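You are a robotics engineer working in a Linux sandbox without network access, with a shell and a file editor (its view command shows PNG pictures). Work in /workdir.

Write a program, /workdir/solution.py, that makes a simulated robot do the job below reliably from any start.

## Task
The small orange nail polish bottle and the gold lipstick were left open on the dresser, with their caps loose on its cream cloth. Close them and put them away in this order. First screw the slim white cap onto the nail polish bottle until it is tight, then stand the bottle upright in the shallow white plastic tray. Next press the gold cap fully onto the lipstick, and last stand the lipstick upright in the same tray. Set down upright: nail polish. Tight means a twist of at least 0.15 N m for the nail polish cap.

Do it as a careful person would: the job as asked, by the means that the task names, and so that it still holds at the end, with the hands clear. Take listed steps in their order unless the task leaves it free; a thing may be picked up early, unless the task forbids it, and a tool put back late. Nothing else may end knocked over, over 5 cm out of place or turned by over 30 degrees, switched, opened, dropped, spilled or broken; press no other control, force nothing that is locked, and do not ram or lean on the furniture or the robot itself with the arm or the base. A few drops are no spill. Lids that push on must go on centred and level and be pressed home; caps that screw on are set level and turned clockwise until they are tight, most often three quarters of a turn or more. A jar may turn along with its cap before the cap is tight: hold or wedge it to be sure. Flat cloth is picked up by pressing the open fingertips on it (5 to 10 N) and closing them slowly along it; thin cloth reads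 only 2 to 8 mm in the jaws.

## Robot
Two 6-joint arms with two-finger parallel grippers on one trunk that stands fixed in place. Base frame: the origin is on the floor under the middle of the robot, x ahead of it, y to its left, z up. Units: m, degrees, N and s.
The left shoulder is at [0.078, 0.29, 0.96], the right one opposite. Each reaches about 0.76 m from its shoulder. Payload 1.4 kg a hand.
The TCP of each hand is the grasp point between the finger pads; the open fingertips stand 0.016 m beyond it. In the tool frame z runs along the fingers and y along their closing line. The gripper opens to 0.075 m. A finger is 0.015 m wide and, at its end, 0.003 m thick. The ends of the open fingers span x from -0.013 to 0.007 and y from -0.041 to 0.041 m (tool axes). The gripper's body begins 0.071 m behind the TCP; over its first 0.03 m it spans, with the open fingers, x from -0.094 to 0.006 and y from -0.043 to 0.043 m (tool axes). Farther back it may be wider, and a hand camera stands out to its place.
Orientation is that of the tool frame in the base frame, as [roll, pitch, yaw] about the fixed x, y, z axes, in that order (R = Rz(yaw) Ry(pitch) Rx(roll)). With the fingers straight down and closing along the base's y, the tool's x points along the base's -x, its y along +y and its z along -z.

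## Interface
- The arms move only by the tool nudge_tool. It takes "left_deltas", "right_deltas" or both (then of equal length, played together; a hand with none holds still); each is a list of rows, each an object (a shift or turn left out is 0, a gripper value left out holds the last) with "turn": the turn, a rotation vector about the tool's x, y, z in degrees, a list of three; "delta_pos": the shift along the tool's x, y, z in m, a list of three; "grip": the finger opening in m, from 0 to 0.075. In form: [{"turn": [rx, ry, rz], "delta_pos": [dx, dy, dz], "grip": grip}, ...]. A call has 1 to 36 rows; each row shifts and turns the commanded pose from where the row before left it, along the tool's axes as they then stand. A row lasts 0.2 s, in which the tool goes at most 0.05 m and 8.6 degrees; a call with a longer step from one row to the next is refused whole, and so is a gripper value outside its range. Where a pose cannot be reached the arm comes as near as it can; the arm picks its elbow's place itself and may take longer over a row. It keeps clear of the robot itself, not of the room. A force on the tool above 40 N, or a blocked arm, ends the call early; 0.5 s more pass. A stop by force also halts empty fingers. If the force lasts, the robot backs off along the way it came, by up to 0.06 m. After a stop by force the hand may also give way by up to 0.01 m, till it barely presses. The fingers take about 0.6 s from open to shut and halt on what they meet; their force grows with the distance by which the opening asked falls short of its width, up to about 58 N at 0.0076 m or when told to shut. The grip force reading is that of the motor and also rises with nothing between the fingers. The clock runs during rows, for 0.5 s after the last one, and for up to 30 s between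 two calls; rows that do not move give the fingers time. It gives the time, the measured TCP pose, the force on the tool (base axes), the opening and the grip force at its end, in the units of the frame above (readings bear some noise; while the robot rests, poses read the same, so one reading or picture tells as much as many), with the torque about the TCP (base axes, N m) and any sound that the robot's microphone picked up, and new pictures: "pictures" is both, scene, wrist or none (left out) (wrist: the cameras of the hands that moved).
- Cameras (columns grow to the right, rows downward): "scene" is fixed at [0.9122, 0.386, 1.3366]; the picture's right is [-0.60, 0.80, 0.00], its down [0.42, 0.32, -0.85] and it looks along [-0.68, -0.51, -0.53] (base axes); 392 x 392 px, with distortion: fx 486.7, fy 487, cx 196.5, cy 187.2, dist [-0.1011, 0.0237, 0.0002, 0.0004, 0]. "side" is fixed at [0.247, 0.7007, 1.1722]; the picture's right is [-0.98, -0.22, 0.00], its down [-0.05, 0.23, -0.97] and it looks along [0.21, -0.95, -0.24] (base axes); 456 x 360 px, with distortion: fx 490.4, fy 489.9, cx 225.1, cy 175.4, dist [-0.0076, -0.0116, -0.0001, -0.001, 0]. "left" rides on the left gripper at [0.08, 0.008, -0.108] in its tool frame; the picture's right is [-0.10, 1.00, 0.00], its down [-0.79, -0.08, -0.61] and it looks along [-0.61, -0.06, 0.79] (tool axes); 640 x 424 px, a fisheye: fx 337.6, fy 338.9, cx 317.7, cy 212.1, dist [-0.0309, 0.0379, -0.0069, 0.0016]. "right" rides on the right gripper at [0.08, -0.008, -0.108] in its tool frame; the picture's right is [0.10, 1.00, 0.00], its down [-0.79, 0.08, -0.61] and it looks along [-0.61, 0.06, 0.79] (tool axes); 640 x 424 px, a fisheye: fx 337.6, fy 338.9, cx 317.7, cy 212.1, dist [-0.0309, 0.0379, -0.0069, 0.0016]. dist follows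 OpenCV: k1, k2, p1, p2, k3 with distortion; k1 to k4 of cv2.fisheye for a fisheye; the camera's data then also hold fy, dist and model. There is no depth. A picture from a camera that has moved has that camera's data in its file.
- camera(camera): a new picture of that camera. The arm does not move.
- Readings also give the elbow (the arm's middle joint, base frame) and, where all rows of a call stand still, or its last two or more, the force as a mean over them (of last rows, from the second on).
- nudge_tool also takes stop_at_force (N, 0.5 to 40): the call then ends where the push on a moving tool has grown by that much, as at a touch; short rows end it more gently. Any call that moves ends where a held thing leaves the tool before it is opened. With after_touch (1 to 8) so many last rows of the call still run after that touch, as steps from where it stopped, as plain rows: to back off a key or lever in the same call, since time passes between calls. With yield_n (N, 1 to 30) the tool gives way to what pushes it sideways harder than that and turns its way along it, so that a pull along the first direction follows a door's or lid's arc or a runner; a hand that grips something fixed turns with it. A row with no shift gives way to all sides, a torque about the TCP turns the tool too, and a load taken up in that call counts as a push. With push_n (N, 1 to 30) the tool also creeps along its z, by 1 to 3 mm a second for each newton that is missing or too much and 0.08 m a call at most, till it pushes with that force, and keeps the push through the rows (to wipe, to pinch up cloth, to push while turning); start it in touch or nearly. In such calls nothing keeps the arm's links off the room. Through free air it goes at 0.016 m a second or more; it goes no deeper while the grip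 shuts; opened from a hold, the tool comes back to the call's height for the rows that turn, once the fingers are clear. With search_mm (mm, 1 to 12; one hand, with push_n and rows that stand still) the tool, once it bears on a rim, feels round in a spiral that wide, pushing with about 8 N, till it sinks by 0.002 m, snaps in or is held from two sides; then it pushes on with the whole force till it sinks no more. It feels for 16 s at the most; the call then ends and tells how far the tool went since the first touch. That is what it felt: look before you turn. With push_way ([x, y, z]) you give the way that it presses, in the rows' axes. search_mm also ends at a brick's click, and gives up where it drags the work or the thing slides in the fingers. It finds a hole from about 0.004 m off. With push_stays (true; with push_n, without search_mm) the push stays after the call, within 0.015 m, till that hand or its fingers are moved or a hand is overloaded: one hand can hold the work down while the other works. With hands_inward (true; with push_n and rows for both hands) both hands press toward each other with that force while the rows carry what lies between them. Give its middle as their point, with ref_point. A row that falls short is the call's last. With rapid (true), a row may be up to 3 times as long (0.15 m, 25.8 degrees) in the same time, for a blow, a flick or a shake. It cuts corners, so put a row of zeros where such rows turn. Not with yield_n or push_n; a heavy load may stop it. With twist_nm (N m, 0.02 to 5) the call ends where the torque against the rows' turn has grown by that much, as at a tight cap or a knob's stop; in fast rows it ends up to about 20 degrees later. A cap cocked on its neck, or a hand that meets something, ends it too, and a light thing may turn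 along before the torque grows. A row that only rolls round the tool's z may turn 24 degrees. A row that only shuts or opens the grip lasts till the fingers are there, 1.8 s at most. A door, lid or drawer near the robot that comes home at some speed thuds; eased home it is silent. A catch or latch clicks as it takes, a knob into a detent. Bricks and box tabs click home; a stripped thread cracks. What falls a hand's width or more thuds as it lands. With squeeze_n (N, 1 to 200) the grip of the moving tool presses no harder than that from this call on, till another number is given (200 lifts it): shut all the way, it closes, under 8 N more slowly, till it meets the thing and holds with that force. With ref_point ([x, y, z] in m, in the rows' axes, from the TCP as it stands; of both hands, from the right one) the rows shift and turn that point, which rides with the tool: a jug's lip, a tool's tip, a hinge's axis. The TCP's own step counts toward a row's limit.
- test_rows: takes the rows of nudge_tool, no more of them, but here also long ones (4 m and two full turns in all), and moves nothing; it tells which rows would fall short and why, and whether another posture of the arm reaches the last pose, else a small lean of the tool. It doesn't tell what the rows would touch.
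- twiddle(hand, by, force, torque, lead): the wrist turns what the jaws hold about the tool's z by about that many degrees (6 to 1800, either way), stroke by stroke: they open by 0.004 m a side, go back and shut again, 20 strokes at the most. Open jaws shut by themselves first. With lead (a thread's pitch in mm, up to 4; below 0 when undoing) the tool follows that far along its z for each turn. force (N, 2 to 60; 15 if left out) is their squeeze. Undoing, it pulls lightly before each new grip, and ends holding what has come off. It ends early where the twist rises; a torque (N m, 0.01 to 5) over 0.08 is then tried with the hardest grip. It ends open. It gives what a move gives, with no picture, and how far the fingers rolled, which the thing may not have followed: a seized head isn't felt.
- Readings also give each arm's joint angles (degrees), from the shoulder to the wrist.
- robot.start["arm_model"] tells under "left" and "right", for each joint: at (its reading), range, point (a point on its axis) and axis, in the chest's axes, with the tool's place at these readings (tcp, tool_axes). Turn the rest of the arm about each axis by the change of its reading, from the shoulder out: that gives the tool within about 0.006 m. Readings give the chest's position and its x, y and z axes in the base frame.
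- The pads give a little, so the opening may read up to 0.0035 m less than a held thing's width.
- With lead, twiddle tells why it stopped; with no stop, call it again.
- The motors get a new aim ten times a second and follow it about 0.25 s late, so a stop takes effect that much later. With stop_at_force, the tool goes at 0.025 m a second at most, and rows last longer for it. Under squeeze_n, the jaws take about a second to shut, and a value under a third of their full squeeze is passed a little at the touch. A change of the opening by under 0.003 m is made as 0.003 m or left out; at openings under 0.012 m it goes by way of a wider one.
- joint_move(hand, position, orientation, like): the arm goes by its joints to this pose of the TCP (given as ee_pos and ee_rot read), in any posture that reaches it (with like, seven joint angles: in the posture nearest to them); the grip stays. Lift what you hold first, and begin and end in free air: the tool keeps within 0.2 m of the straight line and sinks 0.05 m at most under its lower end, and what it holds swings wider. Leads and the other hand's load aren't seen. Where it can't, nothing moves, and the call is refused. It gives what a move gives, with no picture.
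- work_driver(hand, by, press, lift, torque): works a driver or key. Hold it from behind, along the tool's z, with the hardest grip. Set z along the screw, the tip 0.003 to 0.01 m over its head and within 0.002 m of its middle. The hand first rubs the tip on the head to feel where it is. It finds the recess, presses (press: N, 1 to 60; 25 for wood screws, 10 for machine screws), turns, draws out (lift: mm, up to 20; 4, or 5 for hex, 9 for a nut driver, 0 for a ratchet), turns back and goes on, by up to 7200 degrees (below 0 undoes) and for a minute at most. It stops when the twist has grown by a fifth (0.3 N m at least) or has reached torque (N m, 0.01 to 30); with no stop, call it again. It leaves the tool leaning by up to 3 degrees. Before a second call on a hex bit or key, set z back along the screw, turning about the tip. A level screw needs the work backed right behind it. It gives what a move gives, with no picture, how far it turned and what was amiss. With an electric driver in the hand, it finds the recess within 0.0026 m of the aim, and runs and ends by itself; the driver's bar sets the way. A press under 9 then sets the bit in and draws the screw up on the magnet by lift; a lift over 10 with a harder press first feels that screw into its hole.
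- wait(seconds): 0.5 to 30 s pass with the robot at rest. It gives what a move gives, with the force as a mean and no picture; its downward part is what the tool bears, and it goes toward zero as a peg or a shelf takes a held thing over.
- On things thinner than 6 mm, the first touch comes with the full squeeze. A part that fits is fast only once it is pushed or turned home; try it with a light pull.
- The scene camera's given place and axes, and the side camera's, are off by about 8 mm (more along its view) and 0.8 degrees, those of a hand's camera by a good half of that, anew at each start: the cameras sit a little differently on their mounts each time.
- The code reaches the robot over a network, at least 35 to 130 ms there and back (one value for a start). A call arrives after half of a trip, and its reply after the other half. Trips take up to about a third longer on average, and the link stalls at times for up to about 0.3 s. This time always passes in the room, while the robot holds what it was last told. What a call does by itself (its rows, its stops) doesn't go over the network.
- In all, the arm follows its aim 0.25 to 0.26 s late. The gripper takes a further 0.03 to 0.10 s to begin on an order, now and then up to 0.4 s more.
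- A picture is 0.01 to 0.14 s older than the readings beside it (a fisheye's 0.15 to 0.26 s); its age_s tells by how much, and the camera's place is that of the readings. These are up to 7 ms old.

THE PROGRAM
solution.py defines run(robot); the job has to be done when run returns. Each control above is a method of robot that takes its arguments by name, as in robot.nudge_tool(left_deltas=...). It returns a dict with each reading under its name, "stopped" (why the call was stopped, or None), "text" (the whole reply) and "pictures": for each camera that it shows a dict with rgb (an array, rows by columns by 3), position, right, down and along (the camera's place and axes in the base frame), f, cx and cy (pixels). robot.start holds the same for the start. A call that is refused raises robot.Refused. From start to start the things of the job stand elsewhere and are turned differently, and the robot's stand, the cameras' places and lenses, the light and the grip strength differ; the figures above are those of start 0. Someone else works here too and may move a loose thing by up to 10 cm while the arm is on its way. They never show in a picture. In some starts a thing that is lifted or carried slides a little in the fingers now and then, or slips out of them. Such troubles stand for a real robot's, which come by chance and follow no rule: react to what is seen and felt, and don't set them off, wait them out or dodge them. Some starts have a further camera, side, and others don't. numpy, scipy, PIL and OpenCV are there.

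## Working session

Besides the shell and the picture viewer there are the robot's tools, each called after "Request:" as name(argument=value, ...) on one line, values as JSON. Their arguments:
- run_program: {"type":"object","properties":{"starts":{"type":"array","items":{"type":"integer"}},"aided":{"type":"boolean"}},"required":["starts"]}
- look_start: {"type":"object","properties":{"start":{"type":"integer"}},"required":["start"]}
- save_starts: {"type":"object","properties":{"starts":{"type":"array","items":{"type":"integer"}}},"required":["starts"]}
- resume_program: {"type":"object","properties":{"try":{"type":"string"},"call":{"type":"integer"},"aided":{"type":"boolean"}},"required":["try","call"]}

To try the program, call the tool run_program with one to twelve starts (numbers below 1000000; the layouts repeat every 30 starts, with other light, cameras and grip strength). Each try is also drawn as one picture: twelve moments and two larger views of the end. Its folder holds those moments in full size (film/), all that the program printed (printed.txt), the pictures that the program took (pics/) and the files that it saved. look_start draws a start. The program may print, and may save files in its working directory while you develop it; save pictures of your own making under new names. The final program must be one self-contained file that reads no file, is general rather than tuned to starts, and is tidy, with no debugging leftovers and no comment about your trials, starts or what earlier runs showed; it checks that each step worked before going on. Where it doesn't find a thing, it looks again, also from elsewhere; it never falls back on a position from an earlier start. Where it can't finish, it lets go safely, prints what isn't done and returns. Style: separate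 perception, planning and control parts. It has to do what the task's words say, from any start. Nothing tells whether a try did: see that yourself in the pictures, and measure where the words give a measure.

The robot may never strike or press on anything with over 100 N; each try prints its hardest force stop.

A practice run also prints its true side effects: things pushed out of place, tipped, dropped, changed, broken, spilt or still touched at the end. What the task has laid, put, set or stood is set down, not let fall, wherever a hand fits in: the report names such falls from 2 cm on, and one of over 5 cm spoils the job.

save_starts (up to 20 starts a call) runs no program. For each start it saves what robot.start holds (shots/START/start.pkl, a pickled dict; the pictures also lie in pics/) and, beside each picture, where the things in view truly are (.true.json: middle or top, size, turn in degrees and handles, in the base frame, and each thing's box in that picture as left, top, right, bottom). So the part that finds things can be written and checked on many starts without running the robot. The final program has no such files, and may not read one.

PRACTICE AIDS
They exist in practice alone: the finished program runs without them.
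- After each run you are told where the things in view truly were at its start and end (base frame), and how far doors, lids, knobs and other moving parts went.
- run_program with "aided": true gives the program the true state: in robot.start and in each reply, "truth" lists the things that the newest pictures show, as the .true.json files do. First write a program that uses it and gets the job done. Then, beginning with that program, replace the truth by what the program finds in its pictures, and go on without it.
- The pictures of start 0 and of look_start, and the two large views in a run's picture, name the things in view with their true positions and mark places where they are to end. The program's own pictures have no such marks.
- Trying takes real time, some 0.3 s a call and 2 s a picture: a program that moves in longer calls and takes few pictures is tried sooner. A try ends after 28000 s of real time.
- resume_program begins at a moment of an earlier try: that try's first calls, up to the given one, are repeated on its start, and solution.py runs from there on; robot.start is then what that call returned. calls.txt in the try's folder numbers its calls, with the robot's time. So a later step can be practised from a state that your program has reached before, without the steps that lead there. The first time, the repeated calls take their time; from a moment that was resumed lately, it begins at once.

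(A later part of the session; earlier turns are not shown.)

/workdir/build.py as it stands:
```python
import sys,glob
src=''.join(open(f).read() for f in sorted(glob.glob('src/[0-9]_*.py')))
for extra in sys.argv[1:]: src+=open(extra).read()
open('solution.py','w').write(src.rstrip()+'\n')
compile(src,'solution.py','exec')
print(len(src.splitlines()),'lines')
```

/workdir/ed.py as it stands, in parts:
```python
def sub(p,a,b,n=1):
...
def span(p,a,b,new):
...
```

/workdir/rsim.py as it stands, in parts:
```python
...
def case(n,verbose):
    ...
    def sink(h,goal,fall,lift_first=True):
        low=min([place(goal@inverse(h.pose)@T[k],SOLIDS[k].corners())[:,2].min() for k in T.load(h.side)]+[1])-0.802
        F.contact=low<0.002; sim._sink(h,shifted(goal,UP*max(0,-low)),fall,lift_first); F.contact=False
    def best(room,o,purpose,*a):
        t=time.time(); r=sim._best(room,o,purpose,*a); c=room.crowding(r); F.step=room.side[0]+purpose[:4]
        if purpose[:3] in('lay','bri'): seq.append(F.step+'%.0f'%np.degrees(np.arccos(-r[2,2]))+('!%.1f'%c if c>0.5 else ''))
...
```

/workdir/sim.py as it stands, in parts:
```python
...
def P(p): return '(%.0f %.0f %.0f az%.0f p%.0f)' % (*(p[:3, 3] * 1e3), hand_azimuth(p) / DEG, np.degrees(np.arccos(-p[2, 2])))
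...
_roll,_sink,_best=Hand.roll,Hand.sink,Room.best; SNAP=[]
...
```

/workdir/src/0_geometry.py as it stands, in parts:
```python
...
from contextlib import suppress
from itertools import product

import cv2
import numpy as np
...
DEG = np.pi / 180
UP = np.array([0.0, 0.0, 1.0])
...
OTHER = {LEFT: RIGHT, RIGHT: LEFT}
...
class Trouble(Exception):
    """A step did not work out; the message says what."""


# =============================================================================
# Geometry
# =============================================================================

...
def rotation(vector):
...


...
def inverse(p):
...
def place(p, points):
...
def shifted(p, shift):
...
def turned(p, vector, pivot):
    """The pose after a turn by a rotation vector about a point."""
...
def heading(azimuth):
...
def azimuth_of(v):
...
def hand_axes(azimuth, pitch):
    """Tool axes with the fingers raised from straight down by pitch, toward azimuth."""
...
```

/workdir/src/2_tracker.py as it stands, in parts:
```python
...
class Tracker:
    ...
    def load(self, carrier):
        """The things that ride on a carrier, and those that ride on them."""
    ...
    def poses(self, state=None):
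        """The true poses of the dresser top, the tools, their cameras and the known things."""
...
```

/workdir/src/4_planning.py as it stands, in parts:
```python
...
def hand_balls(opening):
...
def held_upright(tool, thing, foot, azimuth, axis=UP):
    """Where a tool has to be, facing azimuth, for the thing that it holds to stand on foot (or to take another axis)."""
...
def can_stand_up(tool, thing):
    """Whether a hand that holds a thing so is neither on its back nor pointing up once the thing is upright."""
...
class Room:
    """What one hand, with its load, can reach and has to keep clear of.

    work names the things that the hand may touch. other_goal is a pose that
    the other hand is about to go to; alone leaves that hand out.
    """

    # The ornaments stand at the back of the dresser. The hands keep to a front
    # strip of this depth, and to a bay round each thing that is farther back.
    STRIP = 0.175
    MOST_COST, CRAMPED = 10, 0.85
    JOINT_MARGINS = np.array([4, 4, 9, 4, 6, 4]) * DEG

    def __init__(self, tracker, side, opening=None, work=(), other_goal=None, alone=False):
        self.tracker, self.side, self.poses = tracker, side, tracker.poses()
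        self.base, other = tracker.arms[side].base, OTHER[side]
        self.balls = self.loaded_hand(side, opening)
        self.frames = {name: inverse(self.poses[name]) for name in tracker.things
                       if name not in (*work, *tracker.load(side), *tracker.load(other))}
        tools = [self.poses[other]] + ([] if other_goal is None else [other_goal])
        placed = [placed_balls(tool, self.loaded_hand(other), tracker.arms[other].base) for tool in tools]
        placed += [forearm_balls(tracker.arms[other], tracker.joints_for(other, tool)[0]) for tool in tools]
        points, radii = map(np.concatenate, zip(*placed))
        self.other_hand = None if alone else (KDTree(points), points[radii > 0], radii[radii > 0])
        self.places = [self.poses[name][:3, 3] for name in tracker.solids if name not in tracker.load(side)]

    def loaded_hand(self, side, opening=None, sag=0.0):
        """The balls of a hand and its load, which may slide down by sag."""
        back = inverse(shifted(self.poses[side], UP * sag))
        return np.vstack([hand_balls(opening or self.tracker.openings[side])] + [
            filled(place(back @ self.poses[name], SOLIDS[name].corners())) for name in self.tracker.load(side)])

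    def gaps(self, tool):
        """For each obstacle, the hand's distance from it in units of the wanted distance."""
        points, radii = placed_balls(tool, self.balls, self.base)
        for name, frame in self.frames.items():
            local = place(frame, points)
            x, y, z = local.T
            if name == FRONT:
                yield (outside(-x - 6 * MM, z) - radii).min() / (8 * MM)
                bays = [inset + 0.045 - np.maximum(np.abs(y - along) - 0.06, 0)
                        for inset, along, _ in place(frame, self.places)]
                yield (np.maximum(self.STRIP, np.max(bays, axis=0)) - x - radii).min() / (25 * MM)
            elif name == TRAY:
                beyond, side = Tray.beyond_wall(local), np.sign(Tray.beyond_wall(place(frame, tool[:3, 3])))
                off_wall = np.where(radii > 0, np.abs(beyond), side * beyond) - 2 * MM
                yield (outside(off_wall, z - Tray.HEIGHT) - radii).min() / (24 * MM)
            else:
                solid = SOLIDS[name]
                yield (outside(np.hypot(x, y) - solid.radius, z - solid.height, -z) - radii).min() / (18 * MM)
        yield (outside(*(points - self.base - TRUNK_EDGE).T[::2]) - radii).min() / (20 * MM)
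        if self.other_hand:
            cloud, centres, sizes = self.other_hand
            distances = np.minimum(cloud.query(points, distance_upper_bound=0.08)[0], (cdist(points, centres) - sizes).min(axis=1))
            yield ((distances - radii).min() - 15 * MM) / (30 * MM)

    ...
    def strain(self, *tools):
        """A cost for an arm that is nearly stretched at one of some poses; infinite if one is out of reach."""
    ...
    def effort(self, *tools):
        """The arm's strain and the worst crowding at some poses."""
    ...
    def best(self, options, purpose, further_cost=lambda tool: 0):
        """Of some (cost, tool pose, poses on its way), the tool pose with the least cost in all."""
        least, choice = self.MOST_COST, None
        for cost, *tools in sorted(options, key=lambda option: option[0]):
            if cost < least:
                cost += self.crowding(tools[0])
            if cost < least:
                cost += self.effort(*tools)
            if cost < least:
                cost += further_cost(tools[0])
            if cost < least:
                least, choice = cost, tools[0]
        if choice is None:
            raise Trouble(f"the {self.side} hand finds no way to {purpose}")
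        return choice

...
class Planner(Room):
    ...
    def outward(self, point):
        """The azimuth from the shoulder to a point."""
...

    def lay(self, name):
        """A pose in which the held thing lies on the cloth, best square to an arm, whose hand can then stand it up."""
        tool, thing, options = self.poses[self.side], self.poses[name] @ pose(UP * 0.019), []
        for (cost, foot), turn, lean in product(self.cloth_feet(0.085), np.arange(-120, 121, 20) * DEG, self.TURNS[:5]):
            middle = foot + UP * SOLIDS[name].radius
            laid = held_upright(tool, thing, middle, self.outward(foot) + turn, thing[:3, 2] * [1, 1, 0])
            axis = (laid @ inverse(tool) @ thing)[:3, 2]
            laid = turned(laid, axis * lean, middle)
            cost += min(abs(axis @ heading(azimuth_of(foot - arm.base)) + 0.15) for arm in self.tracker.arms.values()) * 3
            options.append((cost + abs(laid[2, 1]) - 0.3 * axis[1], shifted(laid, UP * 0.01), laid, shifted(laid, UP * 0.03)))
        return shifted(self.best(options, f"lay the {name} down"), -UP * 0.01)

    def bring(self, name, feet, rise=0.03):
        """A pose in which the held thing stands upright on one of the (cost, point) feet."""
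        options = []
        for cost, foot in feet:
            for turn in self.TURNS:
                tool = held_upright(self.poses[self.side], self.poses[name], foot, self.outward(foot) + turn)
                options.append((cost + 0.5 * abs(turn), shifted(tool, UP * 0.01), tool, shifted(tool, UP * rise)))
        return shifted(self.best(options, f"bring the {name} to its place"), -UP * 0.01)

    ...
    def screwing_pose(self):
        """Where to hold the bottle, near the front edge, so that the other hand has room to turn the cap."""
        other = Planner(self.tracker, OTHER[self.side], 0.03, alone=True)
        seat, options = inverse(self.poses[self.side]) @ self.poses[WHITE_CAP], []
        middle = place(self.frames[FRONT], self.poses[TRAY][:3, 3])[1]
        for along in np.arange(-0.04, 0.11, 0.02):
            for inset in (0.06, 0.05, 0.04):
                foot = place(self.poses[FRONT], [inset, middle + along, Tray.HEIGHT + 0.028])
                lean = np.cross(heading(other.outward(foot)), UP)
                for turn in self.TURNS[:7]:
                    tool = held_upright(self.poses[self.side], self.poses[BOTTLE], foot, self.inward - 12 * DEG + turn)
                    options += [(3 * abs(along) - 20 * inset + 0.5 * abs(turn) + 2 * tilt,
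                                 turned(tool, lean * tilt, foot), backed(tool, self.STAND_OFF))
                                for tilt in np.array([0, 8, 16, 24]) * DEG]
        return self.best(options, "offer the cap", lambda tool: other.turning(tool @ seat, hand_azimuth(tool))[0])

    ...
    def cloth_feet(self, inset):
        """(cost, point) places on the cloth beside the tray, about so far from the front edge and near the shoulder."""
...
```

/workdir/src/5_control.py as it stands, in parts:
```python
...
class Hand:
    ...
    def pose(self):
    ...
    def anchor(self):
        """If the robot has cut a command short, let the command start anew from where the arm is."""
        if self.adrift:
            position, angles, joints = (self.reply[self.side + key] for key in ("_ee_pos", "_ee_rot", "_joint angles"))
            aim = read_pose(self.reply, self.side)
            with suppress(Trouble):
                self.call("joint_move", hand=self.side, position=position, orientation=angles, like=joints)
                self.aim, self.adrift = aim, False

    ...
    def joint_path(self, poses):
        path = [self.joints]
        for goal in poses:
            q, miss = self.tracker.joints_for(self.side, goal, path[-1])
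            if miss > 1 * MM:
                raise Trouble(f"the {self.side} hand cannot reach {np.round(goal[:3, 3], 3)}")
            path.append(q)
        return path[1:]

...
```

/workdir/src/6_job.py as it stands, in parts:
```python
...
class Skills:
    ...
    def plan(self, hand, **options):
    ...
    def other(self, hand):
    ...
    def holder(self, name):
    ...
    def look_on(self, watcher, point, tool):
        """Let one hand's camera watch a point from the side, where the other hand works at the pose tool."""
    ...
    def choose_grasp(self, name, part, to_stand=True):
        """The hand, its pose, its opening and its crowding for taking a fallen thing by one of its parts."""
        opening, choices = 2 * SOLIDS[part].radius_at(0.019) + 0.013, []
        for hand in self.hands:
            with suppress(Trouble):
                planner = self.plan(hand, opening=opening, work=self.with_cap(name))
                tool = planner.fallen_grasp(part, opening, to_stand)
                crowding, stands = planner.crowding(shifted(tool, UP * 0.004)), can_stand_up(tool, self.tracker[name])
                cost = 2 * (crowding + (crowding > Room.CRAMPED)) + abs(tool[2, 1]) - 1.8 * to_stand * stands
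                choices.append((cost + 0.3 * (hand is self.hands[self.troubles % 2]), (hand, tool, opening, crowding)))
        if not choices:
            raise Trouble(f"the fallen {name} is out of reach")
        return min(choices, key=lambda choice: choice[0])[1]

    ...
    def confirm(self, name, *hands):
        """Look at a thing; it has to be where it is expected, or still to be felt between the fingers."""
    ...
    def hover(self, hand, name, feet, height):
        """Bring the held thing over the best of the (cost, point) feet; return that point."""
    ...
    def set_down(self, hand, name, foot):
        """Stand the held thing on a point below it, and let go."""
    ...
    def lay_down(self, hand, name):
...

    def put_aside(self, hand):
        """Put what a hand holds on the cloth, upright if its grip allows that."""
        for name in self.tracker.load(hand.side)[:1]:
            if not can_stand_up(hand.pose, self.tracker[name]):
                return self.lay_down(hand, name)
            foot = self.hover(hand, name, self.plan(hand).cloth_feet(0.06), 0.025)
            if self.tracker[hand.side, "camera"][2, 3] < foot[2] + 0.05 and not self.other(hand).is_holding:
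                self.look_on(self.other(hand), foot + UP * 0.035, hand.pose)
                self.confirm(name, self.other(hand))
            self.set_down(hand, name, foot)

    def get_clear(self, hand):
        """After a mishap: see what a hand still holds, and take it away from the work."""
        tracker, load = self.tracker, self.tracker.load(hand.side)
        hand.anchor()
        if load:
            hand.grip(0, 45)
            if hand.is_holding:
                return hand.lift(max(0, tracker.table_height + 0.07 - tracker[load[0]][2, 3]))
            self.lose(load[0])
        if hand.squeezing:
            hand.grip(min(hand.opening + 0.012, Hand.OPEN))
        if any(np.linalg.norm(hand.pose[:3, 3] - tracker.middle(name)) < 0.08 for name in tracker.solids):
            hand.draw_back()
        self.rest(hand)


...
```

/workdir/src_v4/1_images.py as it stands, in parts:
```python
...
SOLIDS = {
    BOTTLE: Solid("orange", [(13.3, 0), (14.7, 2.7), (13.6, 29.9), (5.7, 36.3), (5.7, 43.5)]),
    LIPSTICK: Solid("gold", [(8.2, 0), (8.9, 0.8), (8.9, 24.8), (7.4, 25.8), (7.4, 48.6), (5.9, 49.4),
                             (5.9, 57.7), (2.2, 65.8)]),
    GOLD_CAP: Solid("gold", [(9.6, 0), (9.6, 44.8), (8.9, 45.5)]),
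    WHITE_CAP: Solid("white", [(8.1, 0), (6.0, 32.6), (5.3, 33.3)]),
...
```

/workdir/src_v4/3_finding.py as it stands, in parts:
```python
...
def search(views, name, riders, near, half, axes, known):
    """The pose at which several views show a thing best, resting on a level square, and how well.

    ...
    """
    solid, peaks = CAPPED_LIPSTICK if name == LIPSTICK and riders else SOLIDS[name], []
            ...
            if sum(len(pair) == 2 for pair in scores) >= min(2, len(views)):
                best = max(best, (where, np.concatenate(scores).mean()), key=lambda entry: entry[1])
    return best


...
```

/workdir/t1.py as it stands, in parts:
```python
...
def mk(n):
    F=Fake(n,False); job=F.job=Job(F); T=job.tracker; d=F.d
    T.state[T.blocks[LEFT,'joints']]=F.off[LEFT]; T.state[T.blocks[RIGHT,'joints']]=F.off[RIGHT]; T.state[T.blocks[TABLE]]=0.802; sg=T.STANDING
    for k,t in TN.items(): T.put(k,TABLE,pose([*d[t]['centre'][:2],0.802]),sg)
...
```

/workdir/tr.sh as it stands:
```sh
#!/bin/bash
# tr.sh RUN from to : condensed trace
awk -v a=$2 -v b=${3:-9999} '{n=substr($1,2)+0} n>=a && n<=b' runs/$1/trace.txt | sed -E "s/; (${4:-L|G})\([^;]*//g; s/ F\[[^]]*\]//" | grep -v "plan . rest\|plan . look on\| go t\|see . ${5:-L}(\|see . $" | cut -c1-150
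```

```bash
cd /workdir && ./tr.sh 035_start222 390 404; python3 - <<'EOF'
import pickle
L=pickle.load(open('/workdir/runs/035_start222/log.pkl','rb'))
for n,name,kw,o in L:
    if 392<=n<=406:
        print(n,name,o['right_width'],[(t['name'],t['centre'],t['tilt']) for t in (o.get('truth') or []) if t['name'].startswith('nail')],o.get('heard'))
EOF
n=$(grep "== stand_up" runs/035_start231/trace.txt | head -1 | sed -E 's/\[([0-9]+).*/\1/'); ./tr.sh 035_start231 $((n-1)) $((n+17))
```

```text
[390] r settle t661.6 (340 -255 889 az44 p12) err [-0.2 -0.3 -0.3] w0.0267
[391]    see r B(0.66) 363 -244 828/45 d-3,2,-3/46; W(0.85) 346 -260 851/45 d-3,1,-2/46
[392] r settle t664.1 (345 -260 861 az44 p12) err [ 0.4 -0.1  0.4] w0.0267
[393]    see r B(0.98) 363 -244 828/45 d-3,2,-3/46; W(0.67) 346 -260 851/45 d-3,1,-2/46
[394] r grip t665.5 (344 -259 859 az44 p12)  w0.0145
[395]    see r B(-); W(0.62) 347 -260 852/46 d-3,2,-1/47
[396]    plan r lay the nail polish bottle down (498 -82 827 az41 p47) crowd 0.01 [3.6 5.6 0.9 1.2 2.2 9.7 9.4]
[396]    route 3 [3.6 5.1 0.1 3.4 0.7 8.7 8.3] ['L', 'G', 'tray', 'dres']
[399] r settle t677.0 (498 -81 830 az41 p47) err [0.1 0.8 0.3] w0.0145
[400] r sink t681.0 (500 -80 819 az41 p47) err [2.  0.7 4.1] w0.0145
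[401] r grip t682.0 (504 -79 822 az40 p49)  w0.0363
[404] r grip t686.0 (479 -92 856 az40 p49)  w0.0749
392 nudge_tool 0.0267 [('nail polish', [0.366, -0.246, 0.831], 46), ('nail polish cap', [0.349, -0.261, 0.853], 46)] None
[90]    see r B(0.99) 447 -77 812/93 d-3,-12,-7/93; W(0.81) 481 -84 810/93 d-3,-12,-8/93
[90]    tray 1 0.79 [457. -71. 793.] ([0.459, -0.06, 0.819], 90)
[90] == stand_up cpu 25
[92]    plan r take the fallen nail polish bottle (443 -76 819 az-13 p20) crowd 0.04 [ 7.3 14.   0.8  1.2  1.   7.4  7.7]
[92]    plan l take the fallen nail polish bottle (443 -76 819 az-13 p20) crowd 0.04 [ 7.3 14.   0.8  1.2  1.   7.4  4.7]
[93] r grip t176.2 (225 -207 1003 az30 p16)  w0.041
[95]    see r B(1.02) 447 -77 812/93 d-3,-12,-7/93; W(0.80) 480 -84 811/93 d-4,-12,-7/93
[96] r settle t182.4 (433 -74 843 az-13 p20) err [-0.2  0.2 -0. ] w0.041
[97]    see r B(0.95) 446 -77 813/93 d-4,-12,-6/93; W(0.59) 480 -85 811/93 d-4,-13,-7/93
[99] r settle t186.3 (442 -77 819 az-12 p20) err [-0.5 -0.5  2.4] w0.041
[100]    see r B(0.76) 446 -77 814/93 d-4,-12,-5/93; W(0.76) 480 -84 812/93 d-4,-12,-6/93
[103] r settle t190.2 (442 -76 818 az-12 p20) err [ 0.  -0.2  1.6] w0.041
[104] r grip t191.4 (443 -76 819 az-13 p20)  w0.0288
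[105]    see r B(0.72) 446 -76 814/93 d-6,-10,-5/93; W(0.72) 480 -83 812/93 d-5,-13,-6/93
[106] == get_clear cpu 30
[107] r grip t195.8 (441 -78 858 az-12 p19)  w0.0288Traceback (most recent call last):
  File "<stdin>", line 5, in <module>
KeyError: 'right_width'
```

```bash
cd /workdir && cat > e5.py <<'EOF'
from ed import *
span('p','    def lay(','    def bring(','''    def lay(self, name):
        """A pose in which the held thing lies on the cloth, best square to an arm, whose hand can then stand it up."""
        tool, thing, options = self.poses[self.side], self.poses[name] @ pose(UP * 0.019), []
        seat = inverse(tool) @ self.poses[name]
        corners = place(seat, SOLIDS[name].corners())
        for (cost, foot), turn, lean, tip in product(sorted(self.cloth_feet(0.08), key=itemgetter(0))[:6],
                                                     np.arange(-120, 121, 20) * DEG, self.TURNS[:5], self.TURNS[:5:2]):
            laid = held_upright(tool, thing, foot, self.outward(foot) + turn, thing[:3, 2] * [1, 1, 0])
            axis = (laid @ seat)[:3, 2]
            laid = turned(turned(laid, -laid[:3, 1] * tip, foot), axis * lean, foot)
            laid = shifted(laid, UP * (foot[2] - place(laid, corners)[:, 2].min()))
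            askew = min(abs(axis @ heading(azimuth_of(foot - arm.base)) + 0.15) for arm in self.tracker.arms.values())
            options.append((cost + 3 * askew + abs(laid[2, 1]) + 5 * tip - 0.3 * axis[1],
                            shifted(laid, UP * 0.01), laid, shifted(laid, UP * 0.03)))
        return shifted(self.best(options, f"lay the {name} down"), -UP * 0.01)

''')
sub('p','sorted(options, key=lambda option: option[0])','sorted(options, key=itemgetter(0))')
sub('j','min(choices, key=lambda choice: choice[0])[1]','min(choices, key=itemgetter(0))[1]')
sub('f','key=lambda entry: entry[1]','key=itemgetter(1)')
sub('g','from itertools import product\n','from itertools import product\nfrom operator import itemgetter\n')
sub('j','0.3 * (hand is self.hands[self.troubles % 2])','-0.3 * (hand is self.hands[self.troubles % 2])')
sub('j','cost + -0.3','cost - 0.3')
sub('p','''                bays = [inset + 0.045 - np.maximum(np.abs(y - along) - 0.06, 0)
''','''                bays = [min(inset, place(frame, tool[:3, 3])[0]) + 0.045 - np.maximum(np.abs(y - along) - 0.06, 0)
''')
sub('p','''    # strip of this depth, and to a bay round each thing that is farther back.''','''    # strip of this depth, and to a bay round each thing that they go farther back for.''')
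EOF
python3 e5.py; python3 build.py; export OMP_NUM_THREADS=1; (python3 rsim.py 6 13 27 36 40-56 > o1.txt 2>&1 & python3 sim.py $(seq 0 29) > o2.txt 2>&1; wait); cat o1.txt; grep -v "^[0-9]* t[0-9]* $" o2.txt | cut -c1-200
```

```text
2181 lines
6 cloth az-45 ok lT llay 36 lT lbrin65 | elbow 14(ltake) 16s
13 tray az-150 ok rTc!1.5 rlay 30 lT llay 28 lT lbrin65 | tray -1(ltake) 27s
27 lean az-75 ok rTc rlay 38 lT lbrin85 | tray -0(ltake) 23s
36 cloth az13 ok rT rlay 28 lT lbrin85 | elbow 14(ltake) 15s
40 cloth az83 ok lT lbrin58 |  6s
41 tray az118 ok rT rbrin78 |  6s
42 cloth az99 ok lT lbrin68 |  6s
43 lean az-179 ok rTc rlay 30 rT rbrin65 | tray -1(ltake) 16s
44 cloth az42 ok lT lbrin78 |  9s
45 tray az26 ok lT!0.6 lbrin68 |  8s
46 cloth az44 ok lT lbrin78 |  10s
47 lean az92 ok rTc rlay 38 rT rbrin65 | tray -1(ltake) 16s
48 cloth az-40 ok lT llay 30 lT lbrin65 |  12s
49 tray az-117 ok lT lbrin88 |  5s
50 cloth az103 ok lT lbrin68 |  5s
51 lean az26 ok rTc rlay 24 rT rbrin65 | tray -0(ltake) 19s
52 cloth az42 ok lT lbrin78 |  8s
53 tray az-176 the right hand finds no way to bring the nail polish bottle to its place rT |  4s
54 cloth az-100 ok rT rbrin88 |  4s
55 lean az165 the right hand's load finds nothing to rest on lT llay 64 rT rbrin78 |  18s
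2 t227 tray 10(cap_lipstick:rlook l(575 16 861 az-29 p53))
7 t227 tray 11(cap_lipstick:rlook l(532 1 861 az-32 p53))
8 t228 flow 14(cap_lipstick:rlook l(555 -27 927 az-33 p54)) elbow 29(cap_lipstick:ltake l(596 105 1115 az-20 p53))
   screw:lhold hold the bottle (459 -6 817 az-90 p85) x163 in49 crowd 0.50 [ 5.8  8.5  0.4  0.7  3.9 12.4] 0.0s
13 t226 tray 9(screw:rlook l(459 -6 817 az-90 p85))
16 t232 flow 14(cap_lipstick:rlook l(568 -29 927 az-33 p53))
18 t226 tray 11(cap_lipstick:rlook l(551 -57 861 az-36 p53))
22 t231 tray 12(cap_lipstick:rlook l(537 31 862 az-29 p53))
25 t226 flow 7(cap_lipstick:rlook l(526 -51 925 az-37 p50)) tray 11(stow_lipstick:lbrin l(520 -46 888 az-37 p49))
26 t226 flow 5(survey:rrest r(313 -234 1024 az1 p1))
```

```bash
cd /workdir && export OMP_NUM_THREADS=1; head -5 lg.py; cat src_v4/[0-9]_*.py > solution.py; python3 sim.py 2 7 8 13 16 25 26 | cut -c1-200; python3 build.py;  python3 rsim.py 53 55 v | sed 's/nail polish //' | grep -v rest | cut -c1-150
```

```text
import pickle,glob,sys,cv2,os
exec(''.join(open(f).read() for f in sorted(glob.glob('/workdir/src/[0-9]_*.py'))))
np.set_printoptions(precision=2,suppress=True,linewidth=220)
TN={BOTTLE:'nail polish',WHITE_CAP:'nail polish cap',LIPSTICK:'lipstick',GOLD_CAP:'lipstick cap'}
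def load(run,pics=True):
2 t227 tray 10(cap_lipstick:rlook l(575 16 861 az-29 p53))
7 t227 tray 11(cap_lipstick:rlook l(532 1 861 az-32 p53))
8 t228 flow 14(cap_lipstick:rlook l(555 -27 927 az-33 p54)) elbow 29(cap_lipstick:ltake l(596 105 1115 az-20 p53))
   screw:lhold hold the bottle (459 -6 817 az-90 p85) x163 in49 crowd 0.50 [ 5.8  8.5  0.4  0.7  3.9 12.4] 0.0s
13 t226 tray 9(screw:rlook l(459 -6 817 az-90 p85))
16 t232 flow 14(cap_lipstick:rlook l(568 -29 927 az-33 p53))
25 t226 flow 7(cap_lipstick:rlook l(526 -51 925 az-37 p50)) tray 11(stow_lipstick:lbrin l(520 -46 888 az-37 p49))
26 t226 flow 5(survey:rrest r(313 -234 1024 az1 p1))
2181 lines
   rtake take the fallen bottle (435 -77 833 az157 p26) crowd 0.23 [ 4.6 13.5  0.5  1.   1.2  8.4  4.6] 1.5s
   ltake take the fallen bottle (435 -80 830 az-151 p15) crowd 0.31 [ 5.2 14.2  0.4  1.   1.7  7.8  2.8] 0.8s
53 tray az-176 the right hand finds no way to bring the bottle to its place rT |  5s
   rtake take the fallen bottle (356 -81 834 az140 p5) crowd 1.09 [ 7.2 16.7 -0.   2.   1.1  5.2  5.6] 2.0s
   ltake take the fallen bottle (356 -81 834 az-41 p15) crowd 0.38 [ 4.6 15.2  0.4  1.5  0.9  6.5  4.5] 2.8s
   llay  lay the bottle down (542 101 828 az-42 p64) crowd 0.14 [ 6.8  4.3  4.5  0.6  2.9 11.8 12.5] 4.3s
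   rtake take the fallen bottle (535 105 832 az162 p32) crowd 0.25 [ 5.8  4.7  2.3  0.5  2.  11.5  3.4] 1.3s
   ltake take the fallen bottle (537 107 831 az-43 p25) crowd 0.14 [ 5.6  4.1  4.5  0.6  1.5 13.  11.2] 0.8s
   rbrin bring the bottle to its place (508 101 841 az6 p78) crowd 0.00 [6.4 6.3 0.9 1.  3.8 5.9 4.1] 0.5s
   llook look on (520 221 920 az-94 p45) crowd 0.00 [13.8  7.5  8.4 11.1  5.5 15.9  2.1] 0.0s
```

```bash
cd /workdir && export OMP_NUM_THREADS=1; sed -i "s#glob.glob('/workdir/src/\[0-9\]_\*.py')#glob.glob('/workdir/'+os.environ.get('SRC','src')+'/[0-9]_*.py')#" lg.py; cat > e6.py <<'EOF'
from ed import *
sub('g','''    """A step did not work out; the message says what."""
''','''    """A step did not work out; the message says what."""


class NoWay(Trouble):
    """A move was not made, for want of room or reach."""
''')
sub('p','raise Trouble(f"the {self.side} hand finds no way','raise NoWay(f"the {self.side} hand finds no way')
sub('c','raise Trouble(f"the {self.side} hand cannot reach','raise NoWay(f"the {self.side} hand cannot reach')
sub('j','''            with suppress(Trouble):
                planner = self.plan(hand, opening''','''            with suppress(NoWay):
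                planner = self.plan(hand, opening''')
span('j','    def put_aside(','    def get_clear(','''    def stand_aside(self, hand, name):
        """Stand the held thing on the cloth; a level hand's camera hangs too low to see that, so the other looks on."""
        foot, watcher = self.hover(hand, name, self.plan(hand).cloth_feet(0.06), 0.025), self.other(hand)
        if self.tracker[hand.side, "camera"][2, 3] < foot[2] + 0.03 and not watcher.is_holding:
            self.look_on(watcher, foot + UP * 0.035, hand.pose)
            self.confirm(name, watcher)
        self.set_down(hand, name, foot)

    def put_aside(self, hand):
        """Put what a hand holds on the cloth, upright if its grip and its reach allow that."""
        for name in self.tracker.load(hand.side)[:1]:
            if can_stand_up(hand.pose, self.tracker[name]):
                with suppress(NoWay):
                    self.stand_aside(hand, name)
            if self.holder(name):
                self.lay_down(hand, name)

''')
EOF
python3 e6.py;  python3 build.py; (SRC=src_v4 python3 sim.py 2 7 8 13 16 25 26 | cut -c1-200 > o2.txt & python3 rsim.py 53 55 200-212 > o1.txt 2>&1; wait); cat o2.txt o1.txt
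```

```text
2191 lines
2 t221 tray 10(cap_lipstick:rlook l(575 16 861 az-29 p53))
7 t225 tray 11(cap_lipstick:rlook l(532 1 862 az-32 p53))
8 t222 flow 14(cap_lipstick:rlook l(555 -26 926 az-33 p54))
   screw:lhold hold the bottle (459 -6 817 az-90 p85) x163 in49 crowd 0.50 [ 5.8  8.5  0.4  0.7  6.2 12.4] 0.1s
13 t223 tray 10(screw:rlook l(459 -6 817 az-90 p85))
16 t225 flow 14(stow_lipstick:lbrin l(561 -25 887 az-33 p53))
25 t222 flow 7(cap_lipstick:rlook l(526 -51 925 az-37 p50)) tray 11(stow_lipstick:lbrin l(521 -47 887 az-37 p49))
26 t220 flow 4(survey:rrest r(313 -234 1023 az1 p1))
53 tray az-176 the right hand finds no way to lay the nail polish bottle down rT |  13s
55 lean az165 the right hand's load finds nothing to rest on lT llay 64 rT rbrin78 |  19s
200 cloth az53 ok lTc lbrin75 |  7s
201 tray az177 the right hand cannot reach [0.57 0.04 0.86] rTc!1.4 rlay 36 | miss -6(rlay) elbow 2(rlay) 16s
202 cloth az-55 the lipstick does not stand lT!1.2 llay 45 lT llay 35 lT llay 35 lT llay 35 lT llay 35 |  43s
203 lean az174 the right hand's load finds nothing to rest on rTc!0.6 rbrin26 | tray -1(ltake) 11s
204 cloth az13 the lipstick does not stand rT!0.5 rlay 56 rT rlay 23!0.6 rT rlay 25 rT rlay 25 rT rlay 25 |  29s
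205 tray az-111 ok rTc!3.2 rlay 44 rTc rbrin75 | flow 5(rlay) tray -1(rtake) 17s
206 cloth az130 ok rTc!0.8 rbrin55 | flow 5(r(313) 5s
207 lean az75 ok lTc!1.0 lbrin22 | tray -0(ltake) 7s
208 cloth az164 ok rTc rbrin75 |  5s
209 tray az-77 the right hand finds no way to lay the lipstick down rT!0.7 | thing 1(ltake) 7s
210 cloth az80 ok lTc lbrin65 |  7s
211 lean az-44 ok rT!1.5 rbrin92 | tray -1(ltake) 5s
```

```bash
cd /workdir && export OMP_NUM_THREADS=1; (python3 rsim.py 202 v | grep -v rest | head -7 > o1.txt 2>&1 & python3 rsim.py 204 v | grep -v rest | head -8 > o2.txt 2>&1; wait); python3 rsim.py 201 203 v | grep -v rest >> o2.txt; cat o1.txt o2.txt | sed 's/nail polish //' | cut -c1-170
```

```text
   rtake take the fallen gold cap (528 7 821 az150 p35) crowd 2.92 [ 4.2  4.6 -0.5  0.6  0.2 11.2  4.3] 1.2s
   ltake take the fallen gold cap (527 10 822 az-55 p45) crowd 1.17 [ 6.3  6.5  0.4  0.5  0.3 12.7 10.1] 0.4s
   llay  lay the lipstick down (535 118 828 az-60 p45) crowd 0.00 [11.1 11.   4.2  1.2  1.7 13.5 12.5] 0.9s
   rtake take the fallen gold cap (534 114 827 az147 p33) crowd 0.30 [ 8.4  8.4  1.9  0.5  0.8 11.5  3.4] 4.4s
   ltake take the fallen gold cap (536 116 823 az-60 p35) crowd 0.25 [10.7 10.6  4.   0.5  1.1 13.7 12.3] 0.4s
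   llay  lay the lipstick down (536 117 828 az-60 p35) crowd 0.00 [10.9 10.7  4.2  1.2  1.1 13.8 12.3] 1.1s
   rtake take the fallen gold cap (534 115 827 az148 p33) crowd 0.31 [ 8.4  8.4  1.9  0.5  0.8 11.5  3.4] 4.6s
   rtake take the fallen gold cap (551 11 822 az-12 p45) crowd 0.54 [ 9.9 10.3  2.5  0.5  0.5 11.1  5.7] 2.2s
   ltake take the fallen gold cap (555 9 827 az-140 p26) crowd 0.26 [ 9.1  9.2  2.6  0.5  0.9 13.1  6.9] 1.1s
   rlay  lay the lipstick down (456 -37 828 az-45 p56) crowd 0.00 [7.7 7.8 1.5 1.2 1.7 8.1 3.5] 2.3s
   rtake take the fallen gold cap (463 -45 824 az134 p35) crowd 0.03 [7.3 7.4 0.9 0.8 1.8 8.7 3.8] 0.4s
   ltake take the fallen gold cap (463 -45 824 az-46 p55) crowd 0.03 [7.3 7.5 1.1 0.8 2.2 8.5 7.1] 0.8s
   rlay  lay the lipstick down (457 -50 821 az115 p23) crowd 0.55 [ 7.4  7.5  1.4  0.4  0.6 10.1  4.7] 3.2s
   rtake take the fallen gold cap (453 -47 825 az115 p28) crowd 0.25 [6.7 7.  1.  0.5 1.4 9.4 4. ] 0.4s
   ltake take the fallen gold cap (454 -45 823 az-65 p35) crowd 0.25 [ 7.5  7.3  1.4  0.5  1.1 10.2  7.4] 0.4s
   rtake take the fallen gold cap (436 -48 830 az-29 p23) crowd 1.38 [0.1 0.6 0.3 1.  1.9 8.1 6. ] 1.6s
   ltake take the fallen gold cap (438 -50 829 az-29 p15) crowd 1.44 [0.1 0.4 0.5 1.  0.8 9.3 6.9] 1.5s
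   rlay  lay the lipstick down (573 34 835 az75 p36) crowd 0.33 [ 2.4  1.9  0.9  0.4  1.5 15.3  5.9] 9.3s
201 tray az177 the right hand cannot reach [0.57 0.04 0.86] rTc!1.4 rlay 36 | miss -6(rlay  r(573 33 872 az75 p35)) elbow 2(rlay  r(573 33 872 az75 p35)) 15s
   rtake take the fallen gold cap (331 -128 852 az147 p33) crowd 0.60 [0.7 1.1 0.3 3.7 3.4 3.7 4. ] 2.1s
   ltake take the fallen gold cap (335 -130 853 az-161 p23) crowd 0.97 [1.4 1.3 0.  3.9 1.9 6.8 1.8] 2.5s
   rbrin bring the lipstick to its place (506 45 873 az37 p26) crowd 0.00 [ 4.2  3.6  2.5  1.2  3.  11.5  5.7] 1.9s
```

```bash
cd /workdir && export OMP_NUM_THREADS=1; cat > e7.py <<'EOF'
from ed import *
span('p','    def lay(','    def bring(','''    def lay(self, name):
        """A pose in which the held thing lies on the cloth, best such that one of the hands can then stand it up."""
        def raising(laid):
            along = azimuth_of((laid @ seat)[:3, 2])
            grasps = [pose(laid[:3, 3], rotation(heading(along) * lean) @ hand_axes(along, -15 * DEG)) for lean in leans]
            return min(4, *(3 * room.effort(grasp) for room in rooms for grasp in grasps)) + 2 * self.strain(laid)

        rooms, leans = [Room(self.tracker, side, 0.04, alone=True, load=False) for side in OTHER], self.TURNS[:5]
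        tool, thing, options = self.poses[self.side], self.poses[name], []
        seat, feet = inverse(tool) @ thing, sorted(self.cloth_feet(0.08), key=itemgetter(0))[:12:3]
        for (cost, foot), turn, lean, tip in product(feet, np.arange(-120, 121, 20) * DEG, leans, leans[::2]):
            laid = held_upright(tool, pose(tool[:3, 3], thing[:3, :3]), foot, self.outward(foot) + turn, thing[:3, 2] * [1, 1, 0])
            laid = turned(turned(laid, -laid[:3, 1] * tip, foot), (laid @ seat)[:3, 2] * lean, foot)
            laid = shifted(laid, UP * (foot[2] - place(laid @ seat, SOLIDS[name].corners())[:, 2].min()))
            options.append((cost / 2 + abs(laid[2, 1]) + 5 * tip, shifted(laid, UP * 0.01), laid, shifted(laid, UP * 0.03)))
        return shifted(self.best(options, f"lay the {name} down", raising), -UP * 0.01)

''')
sub('p','''    def __init__(self, tracker, side, opening=None, work=(), other_goal=None, alone=False):''','''    def __init__(self, tracker, side, opening=None, work=(), other_goal=None, alone=False, load=True):''')
sub('p','''        self.balls = self.loaded_hand(side, opening)
        self.frames''','''        self.balls = self.loaded_hand(side, opening) if load else hand_balls(opening)
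        self.frames''')
EOF
python3 e7.py; python3 - <<'EOF'
from ed import *
# an explicit opening already means an empty hand
sub('p',', alone=False, load=True):',', alone=False):')
sub('p','self.balls = self.loaded_hand(side, opening) if load else hand_balls(opening)','self.balls = hand_balls(opening) if opening else self.loaded_hand(side)')
sub('p',', alone=True, load=False)',', alone=True)')
sub('p','def loaded_hand(self, side, opening=None, sag=0.0):','def loaded_hand(self, side, sag=0.0):')
sub('p','hand_balls(opening or self.tracker.openings[side])','hand_balls(self.tracker.openings[side])')
sub('p','''    work names the things that the hand may touch. other_goal is a pose that
    the other hand is about to go to; alone leaves that hand out.''','''    With opening, the hand is taken as empty and so far open. work names the things that it
    may touch. other_goal is a pose that the other hand is about to go to; alone leaves that hand out.''')
sub('rsim.py',"        F.contact=low<0.002; sim._sink(h,shifted(goal,UP*max(0,-low)),fall,lift_first); F.contact=False\n","        F.contact=low<0.002; sim._sink(h,shifted(goal,UP*max(0,-low)),fall,lift_first); F.contact=False\n        if verbose: print('   sink',P(goal),'low %.1f'%(low*1e3),P(h.pose))\n")
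EOF
python3 build.py; (python3 rsim.py 203 v | tail -7 > o1.txt 2>&1; python3 rsim.py 53 55 6 13 27 36 >> o1.txt 2>&1 & python3 rsim.py 201 202 204 205 209 48 > o2.txt 2>&1; wait); cat o1.txt o2.txt | cut -c1-170
```

```text
2192 lines
   ltake take the fallen gold cap (335 -130 853 az-161 p23) crowd 0.97 [1.4 1.3 0.  3.9 1.9 6.8 1.8] 2.3s
   rbrin bring the lipstick to its place (506 45 873 az37 p26) crowd 0.00 [ 4.2  3.6  2.5  1.2  3.  11.5  5.7] 1.7s
   sink (506 45 860 az37 p26) low 18.9 (506 45 858 az37 p26)
   sink (506 45 856 az37 p26) low 14.9 (506 45 854 az37 p26)
   sink (506 45 852 az37 p26) low 10.9 (506 45 851 az37 p26)
   sink (506 45 848 az37 p26) low 6.9 (506 45 847 az37 p26)
203 lean az174 the right hand's load finds nothing to rest on rTc!0.6 rbrin26 | tray -1(ltake r(332 -128 855 az147 p33)) 9s
53 tray az-176 the right hand finds no way to lay the nail polish bottle down rT |  10s
55 lean az165 ok lT llay 64 rT rbrin77 |  21s
6 cloth az-45 ok lT llay 30 lT lbrin75 | elbow 14(llay) 14s
13 tray az-150 the nail polish bottle does not stand rTc!1.5 rlay 18 rT rlay 25 rT rlay 25 rT rlay 25 rT rlay 25 | tray -1(ltake) 63s
27 lean az-75 the right hand's load finds nothing to rest on rTc rlay 38 rT rbrin75 | tray -0(ltake) 17s
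36 cloth az13 ok rT rlay 28 lT lbrin85 |  16s
201 tray az177 the fallen lipstick is out of reach rTc!1.4 rlay 36 | top -10(rlay) 16s
202 cloth az-55 ok lT!1.2 llay 46 lTc lbrin65 | thing -13(llay) 26s
204 cloth az13 ok rT!0.5 rlay 56 rT rlay 11!0.8 rT rbrin89 |  36s
205 tray az-111 ok rTc!3.2 rlay 44 rTc rbrin65 | flow 6(rlay) tray -1(rtake) 14s
209 tray az-77 the right hand finds no way to lay the lipstick down rT!0.7 | thing 1(ltake) 8s
48 cloth az-40 ok lT llay 30 lT lbrin85 |  15s
```

```bash
cd /workdir && export OMP_NUM_THREADS=1; sed -i 's/; sg=T.STANDING$/; sg=T.STANDING; T.covariance*=1e-6/' t1.py; (python3 rsim.py 13 v | grep -v "rest\|sink" | head -9 > o1.txt 2>&1;  python3 rsim.py 53 209 v | grep -v "rest\|sink" >> o1.txt 2>&1 & python3 rsim.py 201 202 203 27 > o2.txt 2>&1; wait); cat o1.txt o2.txt | sed 's/nail polish //' | cut -c1-170
```

```text
   rtake take the fallen bottle (372 -104 826 az30 p5) crowd 1.36 [ 5.4 12.1 -0.2  1.   2.   7.8  8.2] 3.3s
   ltake take the fallen bottle (371 -104 833 az-150 p24) crowd 1.50 [ 9.1 13.9 -0.2  1.1  3.6  4.7  2.1] 1.8s
   rtake take the fallen white cap (340 -126 826 az30 p15) crowd 1.47 [ 6.5 11.8 -0.2  1.   2.1  7.8  8.5] 3.1s
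   ltake take the fallen white cap (341 -124 828 az30 p28) crowd 1.58 [ 6.  12.1 -0.3  1.   1.3  7.9  3.7] 2.4s
   rlay  lay the bottle down (500 -9 830 az154 p18) crowd 0.00 [ 4.5  8.2  1.4  1.2  1.1 10.8  5. ] 6.0s
   rtake take the fallen bottle (463 10 828 az153 p25) crowd 0.05 [6.8 9.6 0.8 1.3 3.4 8.5 3.3] 0.5s
   ltake take the fallen bottle (465 9 828 az-27 p15) crowd 0.03 [4.6 7.4 0.8 1.2 1.9 9.5 7.1] 0.8s
   rlay  lay the bottle down (500 -9 834 az154 p25) crowd 0.00 [ 2.3  6.7  1.5  1.2  1.6 10.3  4.4] 7.3s
   rtake take the fallen bottle (500 -8 828 az154 p25) crowd 0.00 [ 4.5  7.7  1.2  1.3  1.8 10.3  4.4] 0.5s
   rtake take the fallen bottle (435 -77 833 az157 p26) crowd 0.23 [ 4.6 13.5  0.5  1.   1.2  8.4  4.6] 1.4s
   ltake take the fallen bottle (435 -80 830 az-151 p15) crowd 0.31 [ 5.2 14.2  0.4  1.   1.7  7.8  2.8] 0.8s
   rbrin bring the bottle to its place (561 109 833 az3 p88) crowd 2.11 [ 4.6  6.3  1.8 -0.5  4.   6.4  5.4] 0.4s
   llook look on (560 228 907 az-85 p45) crowd 0.00 [12.2  8.8  8.8 11.1  6.6 17.3  1.8] 0.0s
53 tray az-176 ok rT rbrin88!2.1 |  6s
   rtake take the fallen gold cap (392 -77 829 az77 p15) crowd 0.68 [0.2 0.7 0.9 1.  1.6 9.1 5. ] 0.8s
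   ltake take the fallen gold cap (392 -72 827 az-77 p35) crowd 0.65 [0.3 0.7 0.9 1.  1.4 8.6 5.6] 0.5s
   rlay  lay the lipstick down (497 29 830 az157 p15) crowd 0.00 [ 6.5  6.6  1.5  1.2  1.  10.9  4.5] 7.8s
   rtake take the fallen gold cap (491 31 823 az155 p25) crowd 0.14 [6.3 6.6 0.9 0.6 2.  9.8 3.6] 0.8s
   ltake take the fallen gold cap (491 31 823 az-25 p25) crowd 0.25 [6.7 6.8 1.1 0.5 1.3 9.6 7.9] 0.5s
   rlay  lay the lipstick down (497 29 828 az157 p25) crowd 0.00 [ 6.3  6.6  1.2  1.2  1.8 10.1  3.7] 6.4s
   rtake take the fallen gold cap (497 29 823 az157 p25) crowd 0.14 [ 6.2  6.6  1.   0.6  1.8 10.   3.8] 0.7s
   ltake take the fallen gold cap (497 29 823 az-23 p25) crowd 0.25 [6.9 7.  1.3 0.5 1.1 9.9 8. ] 0.5s
   rlay  lay the lipstick down (497 29 828 az157 p25) crowd 0.00 [ 6.3  6.6  1.2  1.2  1.8 10.1  3.7] 6.3s
   rtake take the fallen gold cap (497 30 823 az157 p25) crowd 0.14 [ 6.3  6.6  1.   0.6  1.8 10.   3.8] 0.8s
   ltake take the fallen gold cap (497 30 823 az-23 p25) crowd 0.25 [6.9 7.  1.3 0.5 1.1 9.9 8. ] 0.5s
   rlay  lay the lipstick down (497 29 828 az157 p25) crowd 0.00 [ 6.3  6.6  1.2  1.2  1.8 10.1  3.7] 6.1s
   rtake take the fallen gold cap (497 30 823 az157 p25) crowd 0.14 [ 6.2  6.6  1.   0.6  1.8 10.   3.8] 0.7s
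   ltake take the fallen gold cap (497 30 823 az-23 p25) crowd 0.25 [6.9 7.  1.3 0.5 1.1 9.9 8. ] 0.5s
   rlay  lay the lipstick down (497 29 828 az157 p25) crowd 0.00 [ 6.3  6.6  1.2  1.2  1.8 10.1  3.7] 6.2s
201 tray az177 ok rTc!1.4 rlay 37 lTc lbrin85 |  22s
202 cloth az-55 ok lT!1.2 llay 46 lTc lbrin65 | thing -12(llay) 30s
203 lean az174 ok rTc!0.6 rbrin27 | tray -1(ltake) 9s
27 lean az-75 ok rTc rlay 41 lT lbrin85 | tray -1(ltake) 21s
```

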